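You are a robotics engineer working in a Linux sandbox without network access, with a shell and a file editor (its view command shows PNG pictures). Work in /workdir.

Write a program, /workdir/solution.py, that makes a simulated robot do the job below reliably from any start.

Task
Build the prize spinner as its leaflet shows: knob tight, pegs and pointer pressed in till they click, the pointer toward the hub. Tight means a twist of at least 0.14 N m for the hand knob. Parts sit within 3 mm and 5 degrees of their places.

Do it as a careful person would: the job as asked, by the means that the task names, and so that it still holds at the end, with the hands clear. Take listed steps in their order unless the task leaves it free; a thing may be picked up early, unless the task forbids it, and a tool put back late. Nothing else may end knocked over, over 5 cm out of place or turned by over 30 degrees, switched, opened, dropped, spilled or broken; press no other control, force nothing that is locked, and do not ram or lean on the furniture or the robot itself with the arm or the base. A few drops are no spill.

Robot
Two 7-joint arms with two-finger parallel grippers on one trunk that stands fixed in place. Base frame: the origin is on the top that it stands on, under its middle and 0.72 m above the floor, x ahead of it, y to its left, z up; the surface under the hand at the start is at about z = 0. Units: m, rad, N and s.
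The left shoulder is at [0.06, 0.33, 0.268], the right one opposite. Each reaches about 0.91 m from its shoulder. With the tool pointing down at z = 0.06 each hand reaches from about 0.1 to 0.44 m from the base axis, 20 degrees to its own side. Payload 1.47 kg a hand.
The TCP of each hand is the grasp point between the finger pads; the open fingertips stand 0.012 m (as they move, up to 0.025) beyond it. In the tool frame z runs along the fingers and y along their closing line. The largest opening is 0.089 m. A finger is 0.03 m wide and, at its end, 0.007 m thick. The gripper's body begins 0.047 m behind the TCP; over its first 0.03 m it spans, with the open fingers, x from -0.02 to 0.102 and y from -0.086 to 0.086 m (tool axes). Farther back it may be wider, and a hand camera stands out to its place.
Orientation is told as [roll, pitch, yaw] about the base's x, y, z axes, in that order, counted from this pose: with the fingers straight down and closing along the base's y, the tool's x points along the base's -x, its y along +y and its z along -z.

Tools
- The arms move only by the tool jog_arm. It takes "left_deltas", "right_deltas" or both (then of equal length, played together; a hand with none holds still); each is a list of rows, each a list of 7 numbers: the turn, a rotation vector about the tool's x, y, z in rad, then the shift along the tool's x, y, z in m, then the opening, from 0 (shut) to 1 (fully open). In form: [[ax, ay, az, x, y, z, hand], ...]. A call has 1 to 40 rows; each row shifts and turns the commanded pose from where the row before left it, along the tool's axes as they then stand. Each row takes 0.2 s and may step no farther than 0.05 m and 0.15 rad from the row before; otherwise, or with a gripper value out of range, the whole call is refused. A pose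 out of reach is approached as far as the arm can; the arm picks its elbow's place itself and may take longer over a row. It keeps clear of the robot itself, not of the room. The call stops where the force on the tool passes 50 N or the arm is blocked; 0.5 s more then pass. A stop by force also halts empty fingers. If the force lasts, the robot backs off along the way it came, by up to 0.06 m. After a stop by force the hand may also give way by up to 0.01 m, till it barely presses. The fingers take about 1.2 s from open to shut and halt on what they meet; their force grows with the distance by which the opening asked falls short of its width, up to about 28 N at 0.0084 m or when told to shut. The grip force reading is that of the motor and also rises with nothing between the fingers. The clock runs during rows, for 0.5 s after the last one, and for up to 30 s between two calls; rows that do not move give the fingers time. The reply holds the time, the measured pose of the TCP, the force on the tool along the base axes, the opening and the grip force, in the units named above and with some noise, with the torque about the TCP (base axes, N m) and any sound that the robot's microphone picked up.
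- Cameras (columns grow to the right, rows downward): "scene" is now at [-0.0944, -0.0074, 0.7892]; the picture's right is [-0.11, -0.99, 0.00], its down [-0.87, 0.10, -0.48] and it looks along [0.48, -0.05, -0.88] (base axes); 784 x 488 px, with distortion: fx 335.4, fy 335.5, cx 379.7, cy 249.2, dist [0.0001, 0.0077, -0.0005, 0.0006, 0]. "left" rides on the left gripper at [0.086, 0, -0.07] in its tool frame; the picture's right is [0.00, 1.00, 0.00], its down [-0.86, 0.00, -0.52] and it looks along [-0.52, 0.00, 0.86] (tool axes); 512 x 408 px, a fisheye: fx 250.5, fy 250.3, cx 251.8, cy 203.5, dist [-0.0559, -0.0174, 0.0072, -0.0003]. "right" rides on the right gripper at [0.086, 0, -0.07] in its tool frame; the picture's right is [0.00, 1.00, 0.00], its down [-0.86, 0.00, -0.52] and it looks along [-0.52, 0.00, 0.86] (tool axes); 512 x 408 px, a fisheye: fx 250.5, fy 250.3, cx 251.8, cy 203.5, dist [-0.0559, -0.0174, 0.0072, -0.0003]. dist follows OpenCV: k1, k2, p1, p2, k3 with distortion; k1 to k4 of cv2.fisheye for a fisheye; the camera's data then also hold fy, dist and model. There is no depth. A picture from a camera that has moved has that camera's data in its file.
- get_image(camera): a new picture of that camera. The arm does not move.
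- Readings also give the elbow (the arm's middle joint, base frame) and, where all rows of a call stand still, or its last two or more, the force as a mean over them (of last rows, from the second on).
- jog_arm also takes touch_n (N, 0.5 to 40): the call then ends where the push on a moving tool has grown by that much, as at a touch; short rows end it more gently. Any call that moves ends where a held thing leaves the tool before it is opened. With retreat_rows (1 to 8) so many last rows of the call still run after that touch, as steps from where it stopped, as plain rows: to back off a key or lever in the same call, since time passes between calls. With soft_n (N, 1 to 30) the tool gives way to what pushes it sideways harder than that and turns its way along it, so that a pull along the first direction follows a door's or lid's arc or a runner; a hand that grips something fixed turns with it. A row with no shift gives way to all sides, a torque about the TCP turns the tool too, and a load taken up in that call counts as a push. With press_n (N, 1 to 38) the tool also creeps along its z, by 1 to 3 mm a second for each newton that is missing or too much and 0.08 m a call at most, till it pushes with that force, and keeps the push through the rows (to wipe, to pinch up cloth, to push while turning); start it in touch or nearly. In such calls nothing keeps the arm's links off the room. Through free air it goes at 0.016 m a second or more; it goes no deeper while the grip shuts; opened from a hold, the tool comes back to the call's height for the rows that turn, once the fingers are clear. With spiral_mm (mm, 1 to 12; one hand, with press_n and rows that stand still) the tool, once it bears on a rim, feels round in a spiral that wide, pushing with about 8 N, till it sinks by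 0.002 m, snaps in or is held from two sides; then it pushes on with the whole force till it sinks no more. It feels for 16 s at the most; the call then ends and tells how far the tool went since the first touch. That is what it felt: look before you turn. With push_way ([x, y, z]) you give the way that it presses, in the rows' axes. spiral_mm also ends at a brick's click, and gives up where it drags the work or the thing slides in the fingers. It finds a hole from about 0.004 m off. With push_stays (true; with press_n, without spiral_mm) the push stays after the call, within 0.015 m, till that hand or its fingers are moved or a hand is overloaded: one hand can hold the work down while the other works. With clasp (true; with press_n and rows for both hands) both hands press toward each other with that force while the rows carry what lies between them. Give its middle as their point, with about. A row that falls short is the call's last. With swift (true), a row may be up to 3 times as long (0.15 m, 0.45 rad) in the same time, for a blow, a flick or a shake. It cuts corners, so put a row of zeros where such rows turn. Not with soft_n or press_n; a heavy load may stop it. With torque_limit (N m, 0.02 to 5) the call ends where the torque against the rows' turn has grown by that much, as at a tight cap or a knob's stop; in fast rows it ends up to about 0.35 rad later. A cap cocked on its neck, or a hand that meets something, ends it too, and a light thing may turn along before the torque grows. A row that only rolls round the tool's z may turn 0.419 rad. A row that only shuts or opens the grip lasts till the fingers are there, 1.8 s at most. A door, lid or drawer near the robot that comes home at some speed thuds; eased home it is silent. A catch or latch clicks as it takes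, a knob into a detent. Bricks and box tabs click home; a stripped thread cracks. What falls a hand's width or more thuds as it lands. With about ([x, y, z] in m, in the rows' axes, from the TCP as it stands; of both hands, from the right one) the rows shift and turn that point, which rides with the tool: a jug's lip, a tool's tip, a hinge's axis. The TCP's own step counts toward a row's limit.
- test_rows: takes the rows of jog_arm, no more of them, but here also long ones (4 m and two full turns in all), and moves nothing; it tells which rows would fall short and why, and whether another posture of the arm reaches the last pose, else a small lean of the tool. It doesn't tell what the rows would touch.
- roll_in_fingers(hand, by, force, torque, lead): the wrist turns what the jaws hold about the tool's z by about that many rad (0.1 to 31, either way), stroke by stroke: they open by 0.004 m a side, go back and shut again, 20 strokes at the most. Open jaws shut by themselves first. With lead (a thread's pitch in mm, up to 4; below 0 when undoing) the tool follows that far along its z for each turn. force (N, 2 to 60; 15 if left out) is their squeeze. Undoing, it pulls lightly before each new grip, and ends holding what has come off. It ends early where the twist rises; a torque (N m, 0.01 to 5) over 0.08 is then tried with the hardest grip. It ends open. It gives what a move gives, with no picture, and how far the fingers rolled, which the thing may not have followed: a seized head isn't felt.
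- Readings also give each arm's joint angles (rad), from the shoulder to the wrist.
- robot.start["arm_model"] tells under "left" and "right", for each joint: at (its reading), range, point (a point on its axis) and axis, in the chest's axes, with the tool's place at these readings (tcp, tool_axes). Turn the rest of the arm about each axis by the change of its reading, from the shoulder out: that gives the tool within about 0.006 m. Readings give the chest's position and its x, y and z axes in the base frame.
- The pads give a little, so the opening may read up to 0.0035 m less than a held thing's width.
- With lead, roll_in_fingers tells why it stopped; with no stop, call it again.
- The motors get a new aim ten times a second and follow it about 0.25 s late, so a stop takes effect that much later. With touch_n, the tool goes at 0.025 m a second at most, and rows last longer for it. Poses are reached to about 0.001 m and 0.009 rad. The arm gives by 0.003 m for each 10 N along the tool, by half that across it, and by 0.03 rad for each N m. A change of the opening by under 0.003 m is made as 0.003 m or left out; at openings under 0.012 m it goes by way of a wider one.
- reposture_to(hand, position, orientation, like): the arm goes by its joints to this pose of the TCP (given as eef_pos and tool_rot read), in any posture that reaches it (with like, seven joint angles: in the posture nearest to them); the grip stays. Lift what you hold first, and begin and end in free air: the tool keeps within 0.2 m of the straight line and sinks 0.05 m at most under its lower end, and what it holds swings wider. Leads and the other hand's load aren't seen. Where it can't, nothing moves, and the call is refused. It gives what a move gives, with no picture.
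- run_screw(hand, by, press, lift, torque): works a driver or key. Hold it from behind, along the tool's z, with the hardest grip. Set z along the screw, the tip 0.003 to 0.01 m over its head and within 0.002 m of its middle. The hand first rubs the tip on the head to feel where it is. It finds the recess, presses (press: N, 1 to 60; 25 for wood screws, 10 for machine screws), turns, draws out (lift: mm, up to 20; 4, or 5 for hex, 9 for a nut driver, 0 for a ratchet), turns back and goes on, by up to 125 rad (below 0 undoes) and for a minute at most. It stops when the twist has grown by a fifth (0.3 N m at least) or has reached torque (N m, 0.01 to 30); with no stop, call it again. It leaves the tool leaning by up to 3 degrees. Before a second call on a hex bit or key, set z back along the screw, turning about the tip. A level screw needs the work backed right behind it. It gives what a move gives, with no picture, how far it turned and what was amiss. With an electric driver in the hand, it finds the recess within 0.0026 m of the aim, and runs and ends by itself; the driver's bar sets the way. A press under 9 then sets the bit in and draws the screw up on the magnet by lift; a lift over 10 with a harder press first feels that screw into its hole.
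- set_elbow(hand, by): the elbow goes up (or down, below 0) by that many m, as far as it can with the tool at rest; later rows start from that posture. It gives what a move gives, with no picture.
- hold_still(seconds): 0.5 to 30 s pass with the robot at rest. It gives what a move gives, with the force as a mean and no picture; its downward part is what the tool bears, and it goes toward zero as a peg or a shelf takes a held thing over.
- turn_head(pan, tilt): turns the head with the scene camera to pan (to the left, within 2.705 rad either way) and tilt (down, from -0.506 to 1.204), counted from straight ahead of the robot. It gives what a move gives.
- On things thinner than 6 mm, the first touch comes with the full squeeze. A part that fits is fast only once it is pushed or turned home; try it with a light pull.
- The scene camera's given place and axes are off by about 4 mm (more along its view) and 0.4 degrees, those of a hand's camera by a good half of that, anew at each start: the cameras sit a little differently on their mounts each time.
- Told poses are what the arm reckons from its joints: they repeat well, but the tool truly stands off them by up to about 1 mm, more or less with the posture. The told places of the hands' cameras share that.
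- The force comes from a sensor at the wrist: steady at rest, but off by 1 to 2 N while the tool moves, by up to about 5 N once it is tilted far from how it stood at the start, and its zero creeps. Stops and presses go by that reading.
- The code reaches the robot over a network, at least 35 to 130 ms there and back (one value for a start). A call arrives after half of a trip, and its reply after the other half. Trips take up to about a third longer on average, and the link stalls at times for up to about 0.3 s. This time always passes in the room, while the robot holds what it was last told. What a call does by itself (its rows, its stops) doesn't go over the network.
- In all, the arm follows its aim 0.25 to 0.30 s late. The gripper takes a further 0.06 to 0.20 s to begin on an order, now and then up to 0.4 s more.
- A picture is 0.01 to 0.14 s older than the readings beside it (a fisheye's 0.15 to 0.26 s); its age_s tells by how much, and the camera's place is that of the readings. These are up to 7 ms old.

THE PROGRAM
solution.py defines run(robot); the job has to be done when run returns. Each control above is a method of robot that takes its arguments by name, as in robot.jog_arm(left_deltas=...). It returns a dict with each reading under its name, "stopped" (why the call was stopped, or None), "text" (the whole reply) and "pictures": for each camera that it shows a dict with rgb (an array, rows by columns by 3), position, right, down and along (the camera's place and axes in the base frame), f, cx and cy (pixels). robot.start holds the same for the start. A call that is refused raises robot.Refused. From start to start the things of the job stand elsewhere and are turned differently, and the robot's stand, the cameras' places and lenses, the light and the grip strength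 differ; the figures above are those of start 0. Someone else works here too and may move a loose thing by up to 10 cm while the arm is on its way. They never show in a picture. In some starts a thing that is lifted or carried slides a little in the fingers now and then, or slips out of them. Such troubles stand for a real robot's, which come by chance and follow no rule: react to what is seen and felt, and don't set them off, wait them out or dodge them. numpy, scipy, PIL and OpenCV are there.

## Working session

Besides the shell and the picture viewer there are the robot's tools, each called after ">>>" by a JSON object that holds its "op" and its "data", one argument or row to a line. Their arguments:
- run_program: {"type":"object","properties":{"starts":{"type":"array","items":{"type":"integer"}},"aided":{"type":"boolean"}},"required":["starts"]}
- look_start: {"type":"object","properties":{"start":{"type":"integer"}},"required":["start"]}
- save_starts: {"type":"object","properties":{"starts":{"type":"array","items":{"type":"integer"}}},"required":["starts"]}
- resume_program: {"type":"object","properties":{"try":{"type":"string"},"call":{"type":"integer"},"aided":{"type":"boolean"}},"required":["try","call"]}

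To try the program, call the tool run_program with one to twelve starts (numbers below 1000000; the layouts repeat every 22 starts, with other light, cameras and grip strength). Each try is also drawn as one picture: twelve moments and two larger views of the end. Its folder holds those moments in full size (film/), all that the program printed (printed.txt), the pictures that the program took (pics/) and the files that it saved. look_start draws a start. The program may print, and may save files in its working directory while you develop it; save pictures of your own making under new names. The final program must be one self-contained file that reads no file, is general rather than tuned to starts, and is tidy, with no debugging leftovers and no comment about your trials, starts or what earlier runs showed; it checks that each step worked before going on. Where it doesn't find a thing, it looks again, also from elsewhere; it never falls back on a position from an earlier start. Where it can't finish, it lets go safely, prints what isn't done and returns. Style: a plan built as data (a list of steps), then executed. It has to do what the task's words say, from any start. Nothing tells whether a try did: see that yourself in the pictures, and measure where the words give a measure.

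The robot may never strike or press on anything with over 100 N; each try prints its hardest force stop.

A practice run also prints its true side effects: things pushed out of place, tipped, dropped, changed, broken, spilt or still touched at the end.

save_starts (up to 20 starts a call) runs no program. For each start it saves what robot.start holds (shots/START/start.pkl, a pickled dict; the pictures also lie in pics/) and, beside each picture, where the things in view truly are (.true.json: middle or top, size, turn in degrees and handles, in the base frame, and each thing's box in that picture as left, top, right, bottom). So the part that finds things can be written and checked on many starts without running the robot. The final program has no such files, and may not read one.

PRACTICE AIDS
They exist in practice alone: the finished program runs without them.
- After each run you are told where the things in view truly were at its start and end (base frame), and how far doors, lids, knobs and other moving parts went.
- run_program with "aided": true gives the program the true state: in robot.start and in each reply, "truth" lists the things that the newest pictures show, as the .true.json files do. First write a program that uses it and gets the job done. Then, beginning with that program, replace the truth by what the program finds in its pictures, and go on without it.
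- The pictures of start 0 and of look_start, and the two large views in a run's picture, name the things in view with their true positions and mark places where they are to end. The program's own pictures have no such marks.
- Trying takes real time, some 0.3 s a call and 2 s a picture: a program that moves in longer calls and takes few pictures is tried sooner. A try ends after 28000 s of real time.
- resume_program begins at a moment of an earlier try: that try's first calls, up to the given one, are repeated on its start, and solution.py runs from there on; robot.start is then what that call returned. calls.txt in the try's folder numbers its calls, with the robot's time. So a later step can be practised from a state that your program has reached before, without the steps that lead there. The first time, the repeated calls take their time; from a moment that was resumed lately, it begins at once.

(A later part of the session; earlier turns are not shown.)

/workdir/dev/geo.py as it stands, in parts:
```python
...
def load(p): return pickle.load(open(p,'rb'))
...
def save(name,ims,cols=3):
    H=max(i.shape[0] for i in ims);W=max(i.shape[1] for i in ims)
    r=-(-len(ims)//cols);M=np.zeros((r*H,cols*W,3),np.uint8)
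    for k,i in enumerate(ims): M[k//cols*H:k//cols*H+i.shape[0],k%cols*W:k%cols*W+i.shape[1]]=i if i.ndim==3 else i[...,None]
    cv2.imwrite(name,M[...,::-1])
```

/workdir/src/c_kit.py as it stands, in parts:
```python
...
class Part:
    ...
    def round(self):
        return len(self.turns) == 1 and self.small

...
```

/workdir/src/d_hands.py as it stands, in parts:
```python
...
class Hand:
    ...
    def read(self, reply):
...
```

```bash
cd /workdir && sed -n 118,126p runs/063_start221/calls.txt | cut -c1-300; python3 - <<'E'
import pickle, glob, numpy as np, cv2
from PIL import Image
ims=[]
for n in (29,30,31,32):
    f=glob.glob(f'runs/063_start221/look{n:03d}_*.pkl')[0]; p,r,_=pickle.load(open(f,'rb')); print(n,r['right_eef_pos'],r['right_tool_rot'],r['right_width'])
    im=p['rgb'][100:300,156:356]; ims.append(cv2.resize(im,None,fx=2,fy=2,interpolation=cv2.INTER_CUBIC))
Image.fromarray(np.hstack(ims)).save('/tmp/a.png')
E
for d in runs/06[23]_start*; do echo $d $(awk '/== put the washer/,/== screw the knob/' $d/printed.txt | grep -m3 "foot\|gripped\|hold washer" | cut -c1-75) $(python3 -c "print('he %.2f'%(1000*eval(open('$d/state06.txt').read())['other']['height_error']))") $(awk '/== put the washer/,/== screw the knob/' $d/printed.txt | grep -c " tap "); done | cut -c10-; awk '/== put the washer/,/== screw the knob/' runs/063_start223/printed.txt | cut -c1-150 | awk '/tap /{n++; if(n%5!=1 && n<37) next} {print}' | grep -v survey
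```

```text
118 170.8 s jog_arm
119 171.4 s get_image
120 172.6 s jog_arm
121 173.4 s jog_arm
122 175.4 s jog_arm
123 176.8 s jog_arm
124 178.4 s jog_arm
125 180.1 s jog_arm
126 184.5 s jog_arm
29 [0.354, -0.3909, 0.0699] [-0.002, 0.0, 3.117] 0.0521
30 [0.3569, -0.3564, 0.2001] [0.0, -0.002, 0.454] 0.0888
31 [0.3443, -0.1734, 0.2001] [-0.003, 0.002, 1.051] 0.0888
32 [0.3618, -0.3467, 0.1803] [0.004, -0.002, 1.344] 0.0516
start200 foot [ 388.2678 -410.0179 21.4476] gripped 0.026 [-0.2121 0.4189 -0.7 ] hold washer [0.2801 0. 0. ] [-0. 0.8449 0. ] sup 0.76 50 he 1.12 3
start201 foot [ 359.1488 -390.5398 20.9821] gripped 0.026 [ 0.2302 -0.0768 0.2 ] hold washer [ 0.3252 -0. -0.0004] [-0. 0.626 0. ] sup 0.84 50 he 0.89 7
start202 foot [ 387.8395 -402.7563 21.6477] gripped 0.026 [ 0.6292 0.1355 -0.5 ] hold washer [1.1799 0. 0.0042] [-0. 1.1666 -0. ] sup 0.66 50 he 0.80 44
start203 foot [ 379.9383 -388.1581 20.716 ] gripped 0.026 [ 0.3261 -0.0951 0. ] hold washer [ 0.5249 0. -0.0001] [-0. 1.6296 -0. ] sup 0.78 he 1.35 3
start204 foot [ 384.0371 -411.8222 21.7995] gripped 0.026 [0.7322 0.1409 0.2 ] hold washer [ 0.6152 0. -0.0005] [-0. 1.3786 -0. ] sup 0.88 he 1.27 14
start205 foot [ 362.3728 -393.1999 22.6817] gripped 0.026 [-0.3292 -0.2287 0.3 ] hold washer [ 1.9096 0. -0.0033] [ 0. 1.7635 -0. ] sup 0.92 he 1.97 4
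start206 foot [ 377.303 -402.0925 21.3464] gripped 0.0259 [-0.2637 0.1433 -0.2 ] hold washer [ 0.678 0. -0.0001] [ 0. 1.0262 -0. ] sup 0.74 he 1.23 3
start207 foot [ 381.251 -399.3708 21.7419] gripped 0.026 [-0.3905 0.139 -0.8 ] hold washer [ 0.9419 0. -0.0029] [-0. 1.6038 0. ] sup 0.82 he 1.41 8
start208 foot [ 375.2529 -410.5832 21.2697] gripped 0.0259 [-0.3856 -0.2604 -0.3 ] hold washer [ 0.8008 0. -0.0011] [-0. 1.75 -0. ] sup 0.74 50 tw he 0.93 3
start209 foot [ 391.2429 -392.2993 23.5899] gripped 0.026 [-0.2728 0.3871 0.6 ] hold washer [ 1.6537 -0. 0.0031] [-0. 1.0846 -0. ] sup 0.90 he 2.40 16
start210 foot [ 368.2003 -390.9369 22.8353] gripped 0.0258 [-0.153 -0.1205 0.1 ] hold washer [1.6962 0. 0.0031] [ 0. 1.0057 -0. ] sup 0.79 50 he 1.94 3
start211 foot [ 379.3876 -397.9831 22.501 ] gripped 0.0259 [-0.5997 -0.0045 -0.3 ] hold washer [ 1.2485 0. -0.0001] [0. 1.4795 0. ] sup 0.82 50 he 1.41 3
start212 foot [ 380.7525 -402.7304 20.7585] gripped 0.026 [-0.0681 0.1447 -0.3 ] hold washer [-0.1102 0. 0.0001] [-0. 0.8622 0. ] sup 0.79 he 0.38 14
start213 foot [ 357.219 -406.7118 21.4152] gripped 0.0259 [ 0.2567 0.0216 -0.1 ] hold washer [ 0.479 -0. -0.0002] [-0. 0.7908 0. ] sup 0.60 he 1.45 4
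start214 foot [ 359.267 -393.3398 21.224 ] gripped 0.0261 [ 0.3102 -0.9577 0. ] hold washer [ 0.5525 0. -0.0008] [ 0. 1.2578 -0. ] sup 0.88 he 0.90 3
start215 foot [ 372.8595 -397.7562 21.4253] gripped 0.026 [ 0.0982 0.1957 -0.3 ] hold washer [ 1.5661 -0. -0.0039] [-0. 1.0994 0. ] sup 0.84 he 1.56 3
start216 foot [ 371.6965 -395.4992 22.0478] gripped 0.026 [-0.1402 0.3996 0.1 ] hold washer [0.6908 0. 0.0007] [-0. 1.1636 -0. ] sup 0.82 50 he 1.46 9
start217 foot [ 366.0229 -397.4427 20.7841] gripped 0.026 [ 0.0568 0.2961 -0. ] hold washer [0.526 0. 0.0003] [ 0. 1.4918 -0. ] sup 0.84 50 he 0.86 5
start218 foot [ 375.7469 -407.4827 20.1784] gripped 0.0259 [ 0.2798 0.1941 -0.4 ] hold washer [-0.1571 0. 0.0004] [-0. 0.2819 -0. ] sup 0.75 he 0.34 3
start219 foot [ 353.5854 -395.165 20.8417] gripped 0.0259 [0.1149 0.3938 0.7 ] hold washer [-0.3697 -0. -0.0012] [-0. 0.4659 -0. ] sup 0.82 he 0.34 4
start220 foot [ 365.1073 -402.4084 20.2071] gripped 0.0259 [ 0.2802 0.0389 -0. ] hold washer [ 0.5532 -0. -0.0007] [-0. 1.0869 -0. ] sup 0.86 he 0.50 3
start221 foot [ 353.6011 -391.7212 21.9409] gripped 0.0125 [ 1.7191 -1.3232 4.3 ] gripped 0.0307 [-0.8553 0.3432 -8.324 ] he 1.36 5
start222 foot [ 387.6296 -410.4515 21.3728] gripped 0.026 [0.0149 0.0072 0.2 ] hold washer [ 0.5337 0. -0.0001] [-0. 1.0462 -0. ] sup 0.77 he 0.87 5
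start223 foot [ 359.8284 -390.3937 22.0277] gripped 0.026 [ 0.5487 -0.3518 -0.5 ] hold washer [0.7003 0. 0.0003] [ 0. 1.233 -0. ] sup 0.82 50 tw he 0.89 4
== put the washer on the axle (call 109, look 27, t 160)
    found washer [(360.0, -390.0, 20.0, 0.86)]
    found washer [(359.9, -389.7, 20.0, 0.98)]
   grasp: 40 free 0
    found washer [(358.4, -390.5, 20.0, 0.84)]
   foot [ 359.8284 -390.3937   22.0277]
    found washer [(358.4, -390.5, 20.0, 0.84)]
   grasp: 40 free 0
  gripped 0.026 [ 0.5487 -0.3518 -0.5   ]
   centred by -0.0922503548118625
   hold washer [0.7003 0.     0.0003] [ 0.     1.233 -0.   ] sup 0.82 50 tw 0.61
   hold washer [ 0.3675 -0.     -0.0077] [-0.      1.3223 -0.    ] sup 0.75 46 tw 0.28
   follow [273.8688 -71.0549  60.0538] yaw -0.64 tilt 0.07 sup 0.96 197
put the washer on the axle: the washer did not slide onto the axle
   follow [274.0249 -71.4752  59.9027] yaw -0.62 tilt 0.04 sup 0.97 244
   plinth yaw -0.65
   hold washer [-0.2953  0.      0.013 ] [-0.      0.8831 -0.    ] sup 0.69 46 tw -0.36
   follow [274.1293 -71.3013  59.9655] yaw -0.63 tilt 0.08 sup 0.93 198
     tap 0 [-0.2  0.4  0.6] 3.5
  lowered to [-0.4565 -0.0397 51.2891] [-0.2 -0.1  0.2]
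   follow [273.9665 -71.335   59.8683] yaw -0.63 tilt 0.11 sup 0.97 221
  seated washer [-0.0157  0.0575  0.0849] 0.7837837934494019
== screw the knob tight (call 148, look 35, t 215)
```

View /tmp/a.png

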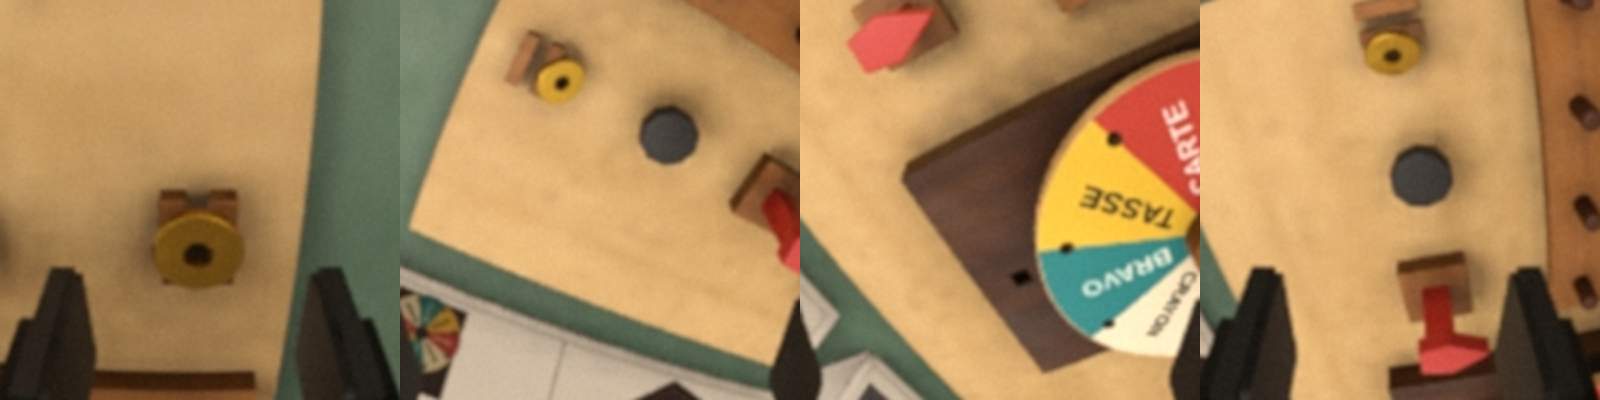

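```bash
cd /workdir && python3 - <<'E'
import glob,re,numpy as np
R=[]
for d in sorted(glob.glob('runs/06[23]_start*')):
    he=1000*eval(open(d+'/state06.txt').read())['other']['height_error']
    t=open(d+'/printed.txt').read(); seg=t[t.index('== press in the pointer'):t.index('== have the spinner')]
    P=np.array([[float(a),float(b)] for a,b in re.findall(r'push z (\S+) F (\S+)',seg)]); P=P[P[:,0]>70]
    k=np.argmax(P[:,1]); z=np.interp(7,np.maximum.accumulate(P[:k+1,1]),P[:k+1,0])
    seg=t[t.index('== screw the knob'):t.index('== press in peg 1')]
    R.append((he,z)); print(d[-3:],'%.2f %.2f'%(he,z),P[-4:].tolist())
R=np.array(R); print(np.polyfit(R[:,0],R[:,1],1),R.std(0),np.corrcoef(R.T)[0,1])
E
```

```text
200 1.12 88.86 [[88.8, 9.0], [88.8, 11.0], [88.8, 14.5], [87.9, 15.4]]
201 0.89 88.99 [[88.9, 9.6], [88.8, 13.5], [88.8, 15.1], [87.8, 17.3]]
202 0.80 88.66 [[88.6, 9.3], [88.9, 11.5], [88.8, 14.5], [87.6, 15.3]]
203 1.35 88.12 [[88.1, 9.5], [88.0, 12.3], [87.9, 14.3], [87.2, 16.8]]
204 1.27 88.65 [[88.6, 8.1], [88.5, 11.9], [88.4, 14.3], [87.4, 17.0]]
205 1.97 89.31 [[89.4, 9.8], [89.4, 11.6], [89.2, 15.4], [88.4, 18.5]]
206 1.23 88.98 [[88.9, 11.1], [88.8, 14.9], [88.7, 16.3], [87.9, 18.4]]
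207 1.41 88.73 [[88.7, 7.9], [88.5, 12.1], [88.4, 14.3], [87.7, 15.6]]
208 0.93 88.77 [[88.7, 9.8], [88.5, 10.9], [88.4, 15.1], [87.6, 15.6]]
209 2.40 89.85 [[89.8, 8.5], [89.8, 9.6], [89.7, 13.5], [88.7, 13.3]]
210 1.94 89.13 [[89.1, 7.9], [88.8, 12.0], [88.7, 13.9], [87.9, 15.5]]
211 1.41 88.80 [[88.8, 7.6], [89.0, 11.0], [89.0, 12.9], [88.0, 14.0]]
212 0.38 89.10 [[89.0, 8.6], [88.8, 12.4], [88.8, 14.4], [87.8, 17.3]]
213 1.45 88.55 [[88.5, 7.8], [88.4, 11.2], [88.4, 13.2], [87.7, 15.6]]
214 0.90 88.76 [[88.7, 9.3], [88.7, 11.6], [88.6, 14.8], [87.6, 15.6]]
215 1.56 88.42 [[88.4, 7.8], [88.3, 12.4], [88.3, 13.5], [87.3, 15.5]]
216 1.46 89.60 [[89.6, 9.7], [89.5, 11.3], [89.4, 15.1], [88.5, 15.8]]
217 0.86 88.47 [[88.4, 9.9], [88.4, 11.7], [88.3, 15.9], [87.7, 15.5]]
218 0.34 88.73 [[88.7, 8.1], [88.6, 10.1], [88.5, 13.8], [87.6, 14.4]]
219 0.34 88.76 [[88.7, 9.9], [88.6, 14.4], [88.5, 15.0], [87.7, 17.7]]
220 0.50 88.73 [[88.7, 10.1], [88.6, 12.4], [88.4, 15.0], [87.5, 17.3]]
221 1.36 88.50 [[88.4, 11.5], [88.3, 13.2], [88.2, 15.8], [87.6, 15.9]]
222 0.87 88.67 [[88.6, 9.1], [88.6, 11.3], [88.5, 14.5], [87.2, 15.0]]
223 0.89 88.19 [[88.1, 8.3], [88.0, 12.0], [87.9, 13.8], [87.1, 16.1]]
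[ 0.31718388 88.43961098] [0.51360038 0.38674321] 0.42122462992967047
```

```bash
cd /workdir && cat > solution.py <<'E'
import numpy as np
def show(r):
    print(r['right_eef_pos'], r['right_tool_rot'], r['right_ft_force'], r['right_width'], r['right_grip_force'], r['stopped'])
    print([(t['name'], t['centre'], t['tilt']) for t in r.get('truth', []) if 'washer' in t['name']])
def run(robot):
    show(robot.start)
    for w in (0.04, 0.034, 0.03, 0.026, 0.02, 0):
        show(robot.jog_arm(right_deltas=[[0, 0, 0, 0, 0, 0, w / 0.0888]]))
        show({**robot.start, **robot.get_image(camera='right'), 'stopped': None}) if w in (0.04, 0) else None
E
```

```text
(no output)
```

>>> {"op": "resume_program", "data": {
  "try": "063_start221",
  "call": 122,
  "aided": true
}}

```text
start 221: the program ran to its end; ended at 183 s after 8 calls; force stops 0; side effects: spinner washer is still touched; picture: runs/064_start221/film.png
truly, at the start (base frame, m): spinner plinth middle [0.296, -0.073, 0.055], turned -91.0 degrees; axle collar middle [0.229, 0.334, 0.019], turned -91.0 degrees; thrust bearing middle [0.227, 0.259, 0.017], turned -91.0 degrees; thick washer middle [0.354, -0.392, 0.022], turned -91.0 degrees; painted wheel middle [0.401, 0.278, 0.026], turned -91.0 degrees; wheel peg middle [0.213, -0.216, 0.029], turned -1.0 degrees; wheel peg middle [0.211, -0.274, 0.029], turned -1.0 degrees; wheel peg middle [0.21, -0.332, 0.029], turned -1.0 degrees; wheel peg middle [0.209, -0.39, 0.029], turned -1.0 degrees; wheel peg middle [0.273, -0.217, 0.029], turned -1.0 degrees; wheel peg middle [0.271, -0.275, 0.029], turned -1.0 degrees; wheel peg middle [0.27, -0.333, 0.029], turned -1.0 degrees; wheel peg middle [0.269, -0.391, 0.029],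 turned -1.0 degrees; hand knob middle [0.356, -0.314, 0.023], turned -1.0 degrees; wheel pointer middle [0.356, -0.234, 0.046], turned -91.0 degrees; leaflet middle [0.626, -0.294, 0.133], turned -90.0 degrees
truly, at the end (base frame, m): spinner plinth middle [0.296, -0.073, 0.055], turned -91.0 degrees; axle collar middle [0.27, -0.072, 0.043], turned -111.0 degrees; thrust bearing middle [0.27, -0.072, 0.054], turned -90.0 degrees; thick washer middle [0.354, -0.392, 0.022], turned -91.0 degrees; painted wheel middle [0.271, -0.072, 0.072], turned -91.0 degrees; wheel peg middle [0.213, -0.216, 0.029], turned -1.0 degrees; wheel peg middle [0.211, -0.274, 0.029], turned -1.0 degrees; wheel peg middle [0.21, -0.332, 0.029], turned -1.0 degrees; wheel peg middle [0.209, -0.39, 0.029], turned -1.0 degrees; wheel peg middle [0.273, -0.217, 0.029], turned -1.0 degrees; wheel peg middle [0.271, -0.275, 0.029], turned -1.0 degrees; wheel peg middle [0.27, -0.333, 0.029], turned -1.0 degrees; wheel peg middle [0.269, -0.391, 0.029], turned -1.0 degrees; hand knob middle [0.356, -0.314, 0.023], turned -1.0 degrees; wheel pointer middle [0.356, -0.234, 0.046], turned -91.0 degrees; leaflet middle [0.626, -0.294, 0.133], turned -90.0 degrees
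[0.3519, -0.392, 0.0463] [-0.002, 0.0, 3.117] [-0.2, 0.3, -0.5] 0.0521 0.1 None
[('thick washer', [0.354, -0.392, 0.022], 0)]
[0.3519, -0.3919, 0.0462] [-0.002, 0.0, 3.117] [-0.3, 0.2, -0.3] 0.0401 0.0 None
[('thick washer', [0.354, -0.392, 0.022], 0)]
[0.3519, -0.392, 0.0463] [-0.002, 0.0, 3.117] [-0.2, 0.3, -0.5] 0.0521 0.1 None
[('thick washer', [0.354, -0.392, 0.022], 0)]
[0.3519, -0.3919, 0.0462] [-0.002, 0.0, 3.117] [-0.3, 0.2, -0.4] 0.0341 0.0 None
[('thick washer', [0.354, -0.392, 0.022], 0)]
[0.3519, -0.3919, 0.0462] [-0.002, 0.0, 3.117] [-0.3, 0.3, -0.7] 0.03 0.0 None
[('thick washer', [0.354, -0.392, 0.022], 0)]
[0.3519, -0.3919, 0.0462] [-0.002, 0.0, 3.117] [-0.3, 0.2, -0.4] 0.0259 0.1 None
[('thick washer', [0.354, -0.392, 0.022], 0)]
[0.3519, -0.3919, 0.0462] [-0.002, 0.0, 3.117] [-0.1, 0.1, -0.3] 0.0259 20.0 None
[('thick washer', [0.354, -0.392, 0.022], 0)]
[0.3519, -0.3919, 0.0462] [-0.002, 0.0, 3.117] [-0.2, 0.3, -0.4] 0.0259 19.8 None
[('thick washer', [0.354, -0.392, 0.022], 0)]
[0.3519, -0.392, 0.0463] [-0.002, 0.0, 3.117] [-0.2, 0.3, -0.5] 0.0521 0.1 None
[('thick washer', [0.354, -0.392, 0.022], 0)]
```

```bash
cd /workdir && cat > solution.py <<'E'
import numpy as np
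def show(robot, r):
    print(r['right_eef_pos'], r['right_tool_rot'], r['right_ft_force'], r['right_width'], r['right_grip_force'], r['stopped'])
    print([(t['name'], t['centre'], t['tilt']) for t in robot.get_image(camera='scene').get('truth', []) if 'washer' in t['name']])
def run(robot):
    for k in range(4):
        show(robot, robot.jog_arm(right_deltas=[[0, 0, 0, 0, 0, 0, 0]]))
        show(robot, robot.jog_arm(right_deltas=[[0, 0, 0, 0, 0, 0, 0.0521 / 0.0888]]))
E
```

```text
(no output)
```

>>> {"op": "resume_program", "data": {
  "try": "063_start221",
  "call": 122,
  "aided": true
}}

```text
start 221: the program ran to its end; ended at 189 s after 16 calls; force stops 0; side effects: none; picture: runs/065_start221/film.png
truly, at the start (base frame, m): spinner plinth middle [0.296, -0.073, 0.055], turned -91.0 degrees; axle collar middle [0.229, 0.334, 0.019], turned -91.0 degrees; thrust bearing middle [0.227, 0.259, 0.017], turned -91.0 degrees; thick washer middle [0.354, -0.392, 0.022], turned -91.0 degrees; painted wheel middle [0.401, 0.278, 0.026], turned -91.0 degrees; wheel peg middle [0.213, -0.216, 0.029], turned -1.0 degrees; wheel peg middle [0.211, -0.274, 0.029], turned -1.0 degrees; wheel peg middle [0.21, -0.332, 0.029], turned -1.0 degrees; wheel peg middle [0.209, -0.39, 0.029], turned -1.0 degrees; wheel peg middle [0.273, -0.217, 0.029], turned -1.0 degrees; wheel peg middle [0.271, -0.275, 0.029], turned -1.0 degrees; wheel peg middle [0.27, -0.333, 0.029], turned -1.0 degrees; wheel peg middle [0.269, -0.391, 0.029], turned -1.0 degrees; hand knob middle [0.356, -0.314, 0.023], turned -1.0 degrees; wheel pointer middle [0.356, -0.234, 0.046], turned -91.0 degrees; leaflet middle [0.626, -0.294, 0.133], turned -90.0 degrees
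truly, at the end (base frame, m): spinner plinth middle [0.296, -0.073, 0.055], turned -91.0 degrees; thick washer middle [0.359, -0.37, 0.018], turned -83.0 degrees; painted wheel middle [0.271, -0.072, 0.072], turned -91.0 degrees; wheel peg middle [0.213, -0.216, 0.029], turned -1.0 degrees; wheel peg middle [0.211, -0.274, 0.029], turned -1.0 degrees; wheel peg middle [0.21, -0.332, 0.029], turned -1.0 degrees; wheel peg middle [0.209, -0.39, 0.029], turned -1.0 degrees; wheel peg middle [0.273, -0.217, 0.029], turned -1.0 degrees; wheel peg middle [0.271, -0.275, 0.029], turned -1.0 degrees; wheel peg middle [0.27, -0.333, 0.029], turned -1.0 degrees; wheel peg middle [0.269, -0.391, 0.029], turned -1.0 degrees; hand knob middle [0.356, -0.314, 0.023], turned -1.0 degrees; wheel pointer middle [0.356, -0.234, 0.046], turned -91.0 degrees; leaflet middle [0.626, -0.294, 0.133], turned -90.0 degrees; leaflet middle [0.632, 0.17, 0.133], turned -90.0 degrees; spinner board middle [0.337, -0.024, 0.013], turned -91.0 degrees
[0.3538, -0.3931, 0.0501] [-0.002, 0.007, 3.117] [0.8, -0.6, 2.8] 0.0125 4.3 None
[('thick washer', [0.356, -0.385, 0.022], 0)]
[0.3514, -0.3915, 0.0463] [0.0, 0.004, 3.117] [-0.2, -0.2, -0.2] 0.0521 0.0 None
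[('thick washer', [0.356, -0.376, 0.02], 27)]
[0.3524, -0.3915, 0.0479] [-0.002, 0.005, 3.117] [0.0, 1.6, 4.5] 0.0 15.0 None
[('thick washer', [0.357, -0.381, 0.022], 1)]
[0.3526, -0.391, 0.048] [-0.002, 0.004, 3.116] [0.1, 0.0, 0.2] 0.0521 0.0 None
[('thick washer', [0.357, -0.375, 0.019], 25)]
[0.3525, -0.3911, 0.048] [-0.002, 0.004, 3.116] [0.0, 0.2, 0.3] 0.0 16.6 None
[('thick washer', [0.357, -0.378, 0.022], 0)]
[0.352, -0.3915, 0.0482] [0.0, 0.005, 3.116] [-0.2, 0.2, -0.2] 0.0523 0.1 None
[('thick washer', [0.358, -0.373, 0.019], 22)]
[0.352, -0.3915, 0.0481] [0.0, 0.005, 3.116] [-0.2, 0.5, -0.1] 0.0 13.2 None
[('thick washer', [0.358, -0.376, 0.022], 2)]
[0.3525, -0.3918, 0.0479] [0.0, 0.007, 3.116] [0.0, 0.1, -0.5] 0.0521 0.1 None
[('thick washer', [0.359, -0.37, 0.018], 20)]
```

```bash
cd /workdir && cat > solution.py <<'E'
import numpy as np
def show(robot, r, note):
    print(note, r['right_eef_pos'], r['right_ft_force'], r['right_width'], r['right_grip_force'], r['stopped'],
      [(t['centre'], t['tilt']) for t in robot.get_image(camera='scene').get('truth', []) if 'washer' in t['name']])
def run(robot):
    W = 0.0521 / 0.0888
    J = lambda z, w: robot.jog_arm(right_deltas=[[0, 0, 0, 0, 0, z, w]])
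    z = 0
    for goal, steps in ((0.002, ()), (0.001, ()), (0.001, ()), (0, (0.030,)), (0, (0.030,)), (-0.0005, (0.030,)), (0.0005, ()), (-0.001, (0.030,)), (-0.0015, (0.030,))):
        J(goal - z, W); z = goal
        for w in steps: J(0, w / 0.0888)
        show(robot, J(0, 0), (goal, steps))
        J(0, W)
E
```

```text
(no output)
```

>>> {"op": "resume_program", "data": {
  "try": "063_start221",
  "call": 122,
  "aided": true
}}

```text
start 221: the program ran to its end; ended at 217 s after 41 calls; force stops 0; side effects: none; picture: runs/066_start221/film.png
truly, at the start (base frame, m): spinner plinth middle [0.296, -0.073, 0.055], turned -91.0 degrees; axle collar middle [0.229, 0.334, 0.019], turned -91.0 degrees; thrust bearing middle [0.227, 0.259, 0.017], turned -91.0 degrees; thick washer middle [0.354, -0.392, 0.022], turned -91.0 degrees; painted wheel middle [0.401, 0.278, 0.026], turned -91.0 degrees; wheel peg middle [0.213, -0.216, 0.029], turned -1.0 degrees; wheel peg middle [0.211, -0.274, 0.029], turned -1.0 degrees; wheel peg middle [0.21, -0.332, 0.029], turned -1.0 degrees; wheel peg middle [0.209, -0.39, 0.029], turned -1.0 degrees; wheel peg middle [0.273, -0.217, 0.029], turned -1.0 degrees; wheel peg middle [0.271, -0.275, 0.029], turned -1.0 degrees; wheel peg middle [0.27, -0.333, 0.029], turned -1.0 degrees; wheel peg middle [0.269, -0.391, 0.029], turned -1.0 degrees; hand knob middle [0.356, -0.314, 0.023], turned -1.0 degrees; wheel pointer middle [0.356, -0.234, 0.046], turned -91.0 degrees; leaflet middle [0.626, -0.294, 0.133], turned -90.0 degrees
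truly, at the end (base frame, m): spinner plinth middle [0.296, -0.082, 0.055], turned -91.0 degrees; thick washer middle [0.359, -0.388, 0.024], turned -1.0 degrees; painted wheel middle [0.271, -0.081, 0.072], turned -91.0 degrees; wheel peg middle [0.212, -0.224, 0.029], turned -1.0 degrees; wheel peg middle [0.211, -0.282, 0.029], turned -1.0 degrees; wheel peg middle [0.21, -0.34, 0.029], turned -1.0 degrees; wheel peg middle [0.208, -0.398, 0.029], turned -1.0 degrees; wheel peg middle [0.272, -0.226, 0.029], turned -1.0 degrees; wheel peg middle [0.271, -0.284, 0.029], turned -1.0 degrees; wheel peg middle [0.27, -0.342, 0.029], turned -1.0 degrees; wheel peg middle [0.268, -0.4, 0.029], turned -1.0 degrees; hand knob middle [0.355, -0.323, 0.023], turned -1.0 degrees; wheel pointer middle [0.355, -0.243, 0.046], turned -91.0 degrees; leaflet middle [0.626, -0.294, 0.133], turned -90.0 degrees; spinner board middle [0.337, -0.033, 0.013], turned -91.0 degrees; leaflet middle [0.632, 0.17, 0.133], turned -90.0 degrees
(0.002, ()) [0.3519, -0.3919, 0.044] [0.0, 0.2, 0.1] 0.0259 21.2 None [([0.354, -0.392, 0.022], 0)]
(0.001, ()) [0.3518, -0.3919, 0.0451] [-0.3, 0.6, 0.0] 0.0259 22.1 None [([0.354, -0.392, 0.022], 0)]
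(0.001, ()) [0.3518, -0.3919, 0.0451] [-0.2, 0.3, 0.1] 0.0259 22.4 None [([0.354, -0.392, 0.022], 0)]
(0, (0.03,)) [0.352, -0.3916, 0.0461] [-0.5, 0.2, 0.0] 0.0259 22.3 None [([0.354, -0.392, 0.022], 0)]
(0, (0.03,)) [0.352, -0.3916, 0.0461] [-0.3, 0.3, 0.2] 0.0259 22.1 None [([0.354, -0.392, 0.022], 0)]
(-0.0005, (0.03,)) [0.3521, -0.3919, 0.048] [-0.7, -0.6, 3.2] 0.0 16.3 None [([0.355, -0.39, 0.022], 0)]
(0.0005, ()) [0.3523, -0.3884, 0.0466] [-0.4, 8.2, 2.7] 0.0041 19.6 None [([0.354, -0.388, 0.025], 89)]
(-0.001, (0.03,)) [0.3526, -0.3883, 0.0471] [1.7, 9.7, 0.1] 0.0041 20.2 None [([0.359, -0.389, 0.024], 88)]
(-0.0015, (0.03,)) [0.3517, -0.3883, 0.0478] [0.7, 9.3, 0.3] 0.0041 20.6 None [([0.359, -0.389, 0.024], 89)]
```

```bash
cd /workdir && python3 - <<'E'
import glob,re,numpy as np
for d in sorted(glob.glob('runs/06[23]_start*')):
    he=1000*eval(open(d+'/state06.txt').read())['other']['height_error']
    t=open(d+'/printed.txt').read(); seg=t[t.index('== screw the knob'):t.index('== press in peg 1')]
    f=lambda s:np.round(np.array(s.split(),float),1).tolist()
    for part in seg.split('gripped')[1:]:
        print(d[-3:],'he %.1f'%he,part.split()[0],[(f(a)[0],f(a)[2],float(b)) for a,b in re.findall(r'hold knob \[(.*?)\].*?sup (\S+)',part)],[f(a) for a in re.findall(r'knob (?:touch|start) \[(.*?)\]',part)],'MISS'*('not caught' in part))
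E
```

```text
200 he 1.1 0.0319 [(0.8, -0.0, 0.75), (0.1, -0.0, 0.88)] [[-0.3, -0.3, 61.4], [-0.3, -0.3, 61.3]] 
201 he 0.9 0.0319 [(0.9, 0.0, 0.66), (-0.0, -0.0, 0.78)] [[0.1, -0.4, 61.3], [-0.0, -0.4, 61.1]] 
202 he 0.8 0.0319 [(0.3, -0.0, 0.66), (0.3, -0.0, 0.71)] [[-0.1, -0.0, 61.2], [0.1, -0.2, 61.1]] 
203 he 1.3 0.0315 [(1.0, -0.0, 0.65), (0.0, -0.0, 0.69)] [[0.0, -0.3, 61.7], [-0.1, -0.4, 61.6]] 
204 he 1.3 0.032 [(1.4, -0.0, 0.7), (-0.1, 0.0, 0.83)] [[-0.6, 0.1, 61.2], [-0.4, 0.1, 61.0]] 
205 he 2.0 0.032 [(1.3, -0.0, 0.71), (-0.2, 0.0, 0.81)] [[-0.8, -0.2, 61.1], [-1.0, -0.2, 60.8]] 
206 he 1.2 0.0321 [(0.3, -0.0, 0.76), (0.4, -0.0, 0.67)] [[0.2, -0.3, 61.0], [-0.3, -0.6, 60.9]] 
207 he 1.4 0.032 [(1.1, -0.0, 0.68), (-0.4, 0.0, 0.79)] [[-0.4, 0.2, 63.2], [-0.8, -0.2, 61.3]] 
208 he 0.9 0.0319 [(0.9, 0.0, 0.7), (0.2, 0.0, 0.74)] [[-0.3, -0.5, 61.1], [-0.6, -0.5, 61.0]] 
209 he 2.4 0.032 [(2.4, 0.0, 0.69), (-0.0, -0.0, 0.79)] [[-0.2, 0.4, 61.4], [-0.4, 0.3, 61.0]] 
210 he 1.9 0.0319 [(1.7, -0.0, 0.67), (0.1, -0.0, 0.69)] [[-0.7, -0.0, 61.1], [-1.0, 0.0, 61.2]] 
211 he 1.4 0.0318 [(1.1, 0.0, 0.74), (0.2, 0.0, 0.83)] [[-0.2, -1.0, 61.1], [-0.4, -0.8, 61.0]] 
212 he 0.4 0.0316 [(-0.1, 0.0, 0.74), (-0.2, 0.0, 0.88)] [[-0.7, -0.1, 61.2], [-0.9, 0.2, 61.0]] 
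213 he 1.5 0.032 [(0.2, 0.0, 0.34), (-0.2, 2.3, 0.58)] [[0.3, -0.0, 60.9], [0.6, 0.2, 60.9]] MISS
213 he 1.5 0.032 [(1.0, 0.0, 0.54), (0.1, 1.6, 0.6)] [[-0.0, -0.1, 59.1], [-0.4, 0.3, 58.8]] MISS
213 he 1.5 0.0317 [(1.3, 0.0, 0.64), (-0.3, -0.0, 0.69)] [[0.2, -0.2, 61.2], [-0.3, 0.1, 61.0]] 
214 he 0.9 0.0321 [(-0.2, 0.0, 0.7), (0.1, 1.0, 0.77)] [[-0.4, 0.2, 61.6], [-0.0, 0.2, 61.6]] MISS
214 he 0.9 0.0315 [(0.9, -0.0, 0.75), (0.1, 2.3, 0.86)] [[0.6, 0.3, 61.7], [0.3, 0.3, 61.3]] 
215 he 1.6 0.0319 [(1.3, 0.0, 0.72), (-0.1, -0.0, 0.79)] [[-0.2, -0.4, 61.4], [-0.8, -0.4, 61.3]] 
216 he 1.5 0.032 [(1.1, -0.0, 0.73), (-0.1, 0.0, 0.78)] [[0.0, 0.1, 61.2], [-0.2, 0.1, 61.0]] 
217 he 0.9 0.032 [(-0.4, 0.0, 0.76), (-0.4, 0.0, 0.79)] [[-0.8, -0.2, 59.8], [-0.1, -0.0, 59.5]] 
218 he 0.3 0.0319 [(0.2, -0.0, 0.74), (-0.2, 0.0, 0.88)] [[-0.1, -0.7, 60.7], [-0.2, -0.3, 60.6]] 
219 he 0.3 0.032 [(0.7, -0.0, 0.67), (-0.3, 0.0, 0.63)] [[-0.2, -0.3, 61.3], [-0.2, -0.2, 61.3]] 
220 he 0.5 0.0317 [(0.5, -0.0, 0.62), (0.2, -0.0, 0.71)] [[-0.4, 0.2, 61.3], [-0.6, -0.3, 61.2]] 
221 he 1.4 0.0319 [(0.7, 0.0, 0.61), (0.0, 0.0, 0.71)] [[0.0, -0.1, 61.6], [-0.1, 0.3, 61.3]] 
222 he 0.9 0.0319 [(-0.3, 0.0, 0.43), (0.0, 0.7, 0.88)] [[-0.7, -0.5, 60.8], [-0.4, 0.0, 60.8]] 
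223 he 0.9 0.0319 [(0.3, -0.0, 0.72), (0.3, -0.0, 0.81)] [[-0.2, -0.5, 61.1], [-0.1, -0.7, 61.1]] 
```

```bash
cd /workdir; ls; cp -r src src_v9; wc -l src/*.py; cat dev/build.sh; sh dev/build.sh final; wc -l solution.py
```

```text
dev
pics
runs
shots
solution.py
src
src_v1
src_v2
src_v3
src_v4
src_v5
src_v6
src_v7
src_v8
start0
tab.py
v
  205 src/a_geometry.py
  172 src/b_seeing.py
  352 src/c_kit.py
  261 src/d_hands.py
  835 src/e_work.py
   68 src/f_plan.py
 1893 total
# build.sh [final | - | statefile] [stop step] [extra file]
cd /workdir
if [ "$1" = final ]; then cat src/[a-f]*.py | grep -v '#dbg$' > solution.py; else cat src/[a-f]*.py dev/dbg.py > solution.py
if [ -f "$1" ]; then echo "RESUME = $(cat $1)" >> solution.py; python3 -c "print('call',eval(open('$1').read())['call'])"; fi
if [ -n "$2" ]; then echo "STOP = $2" >> solution.py; fi
if [ -n "$3" ]; then cat $3 >> solution.py; fi
fi
python3 -c "import solution"; wc -l solution.py
1851 solution.py
1851 solution.py
```

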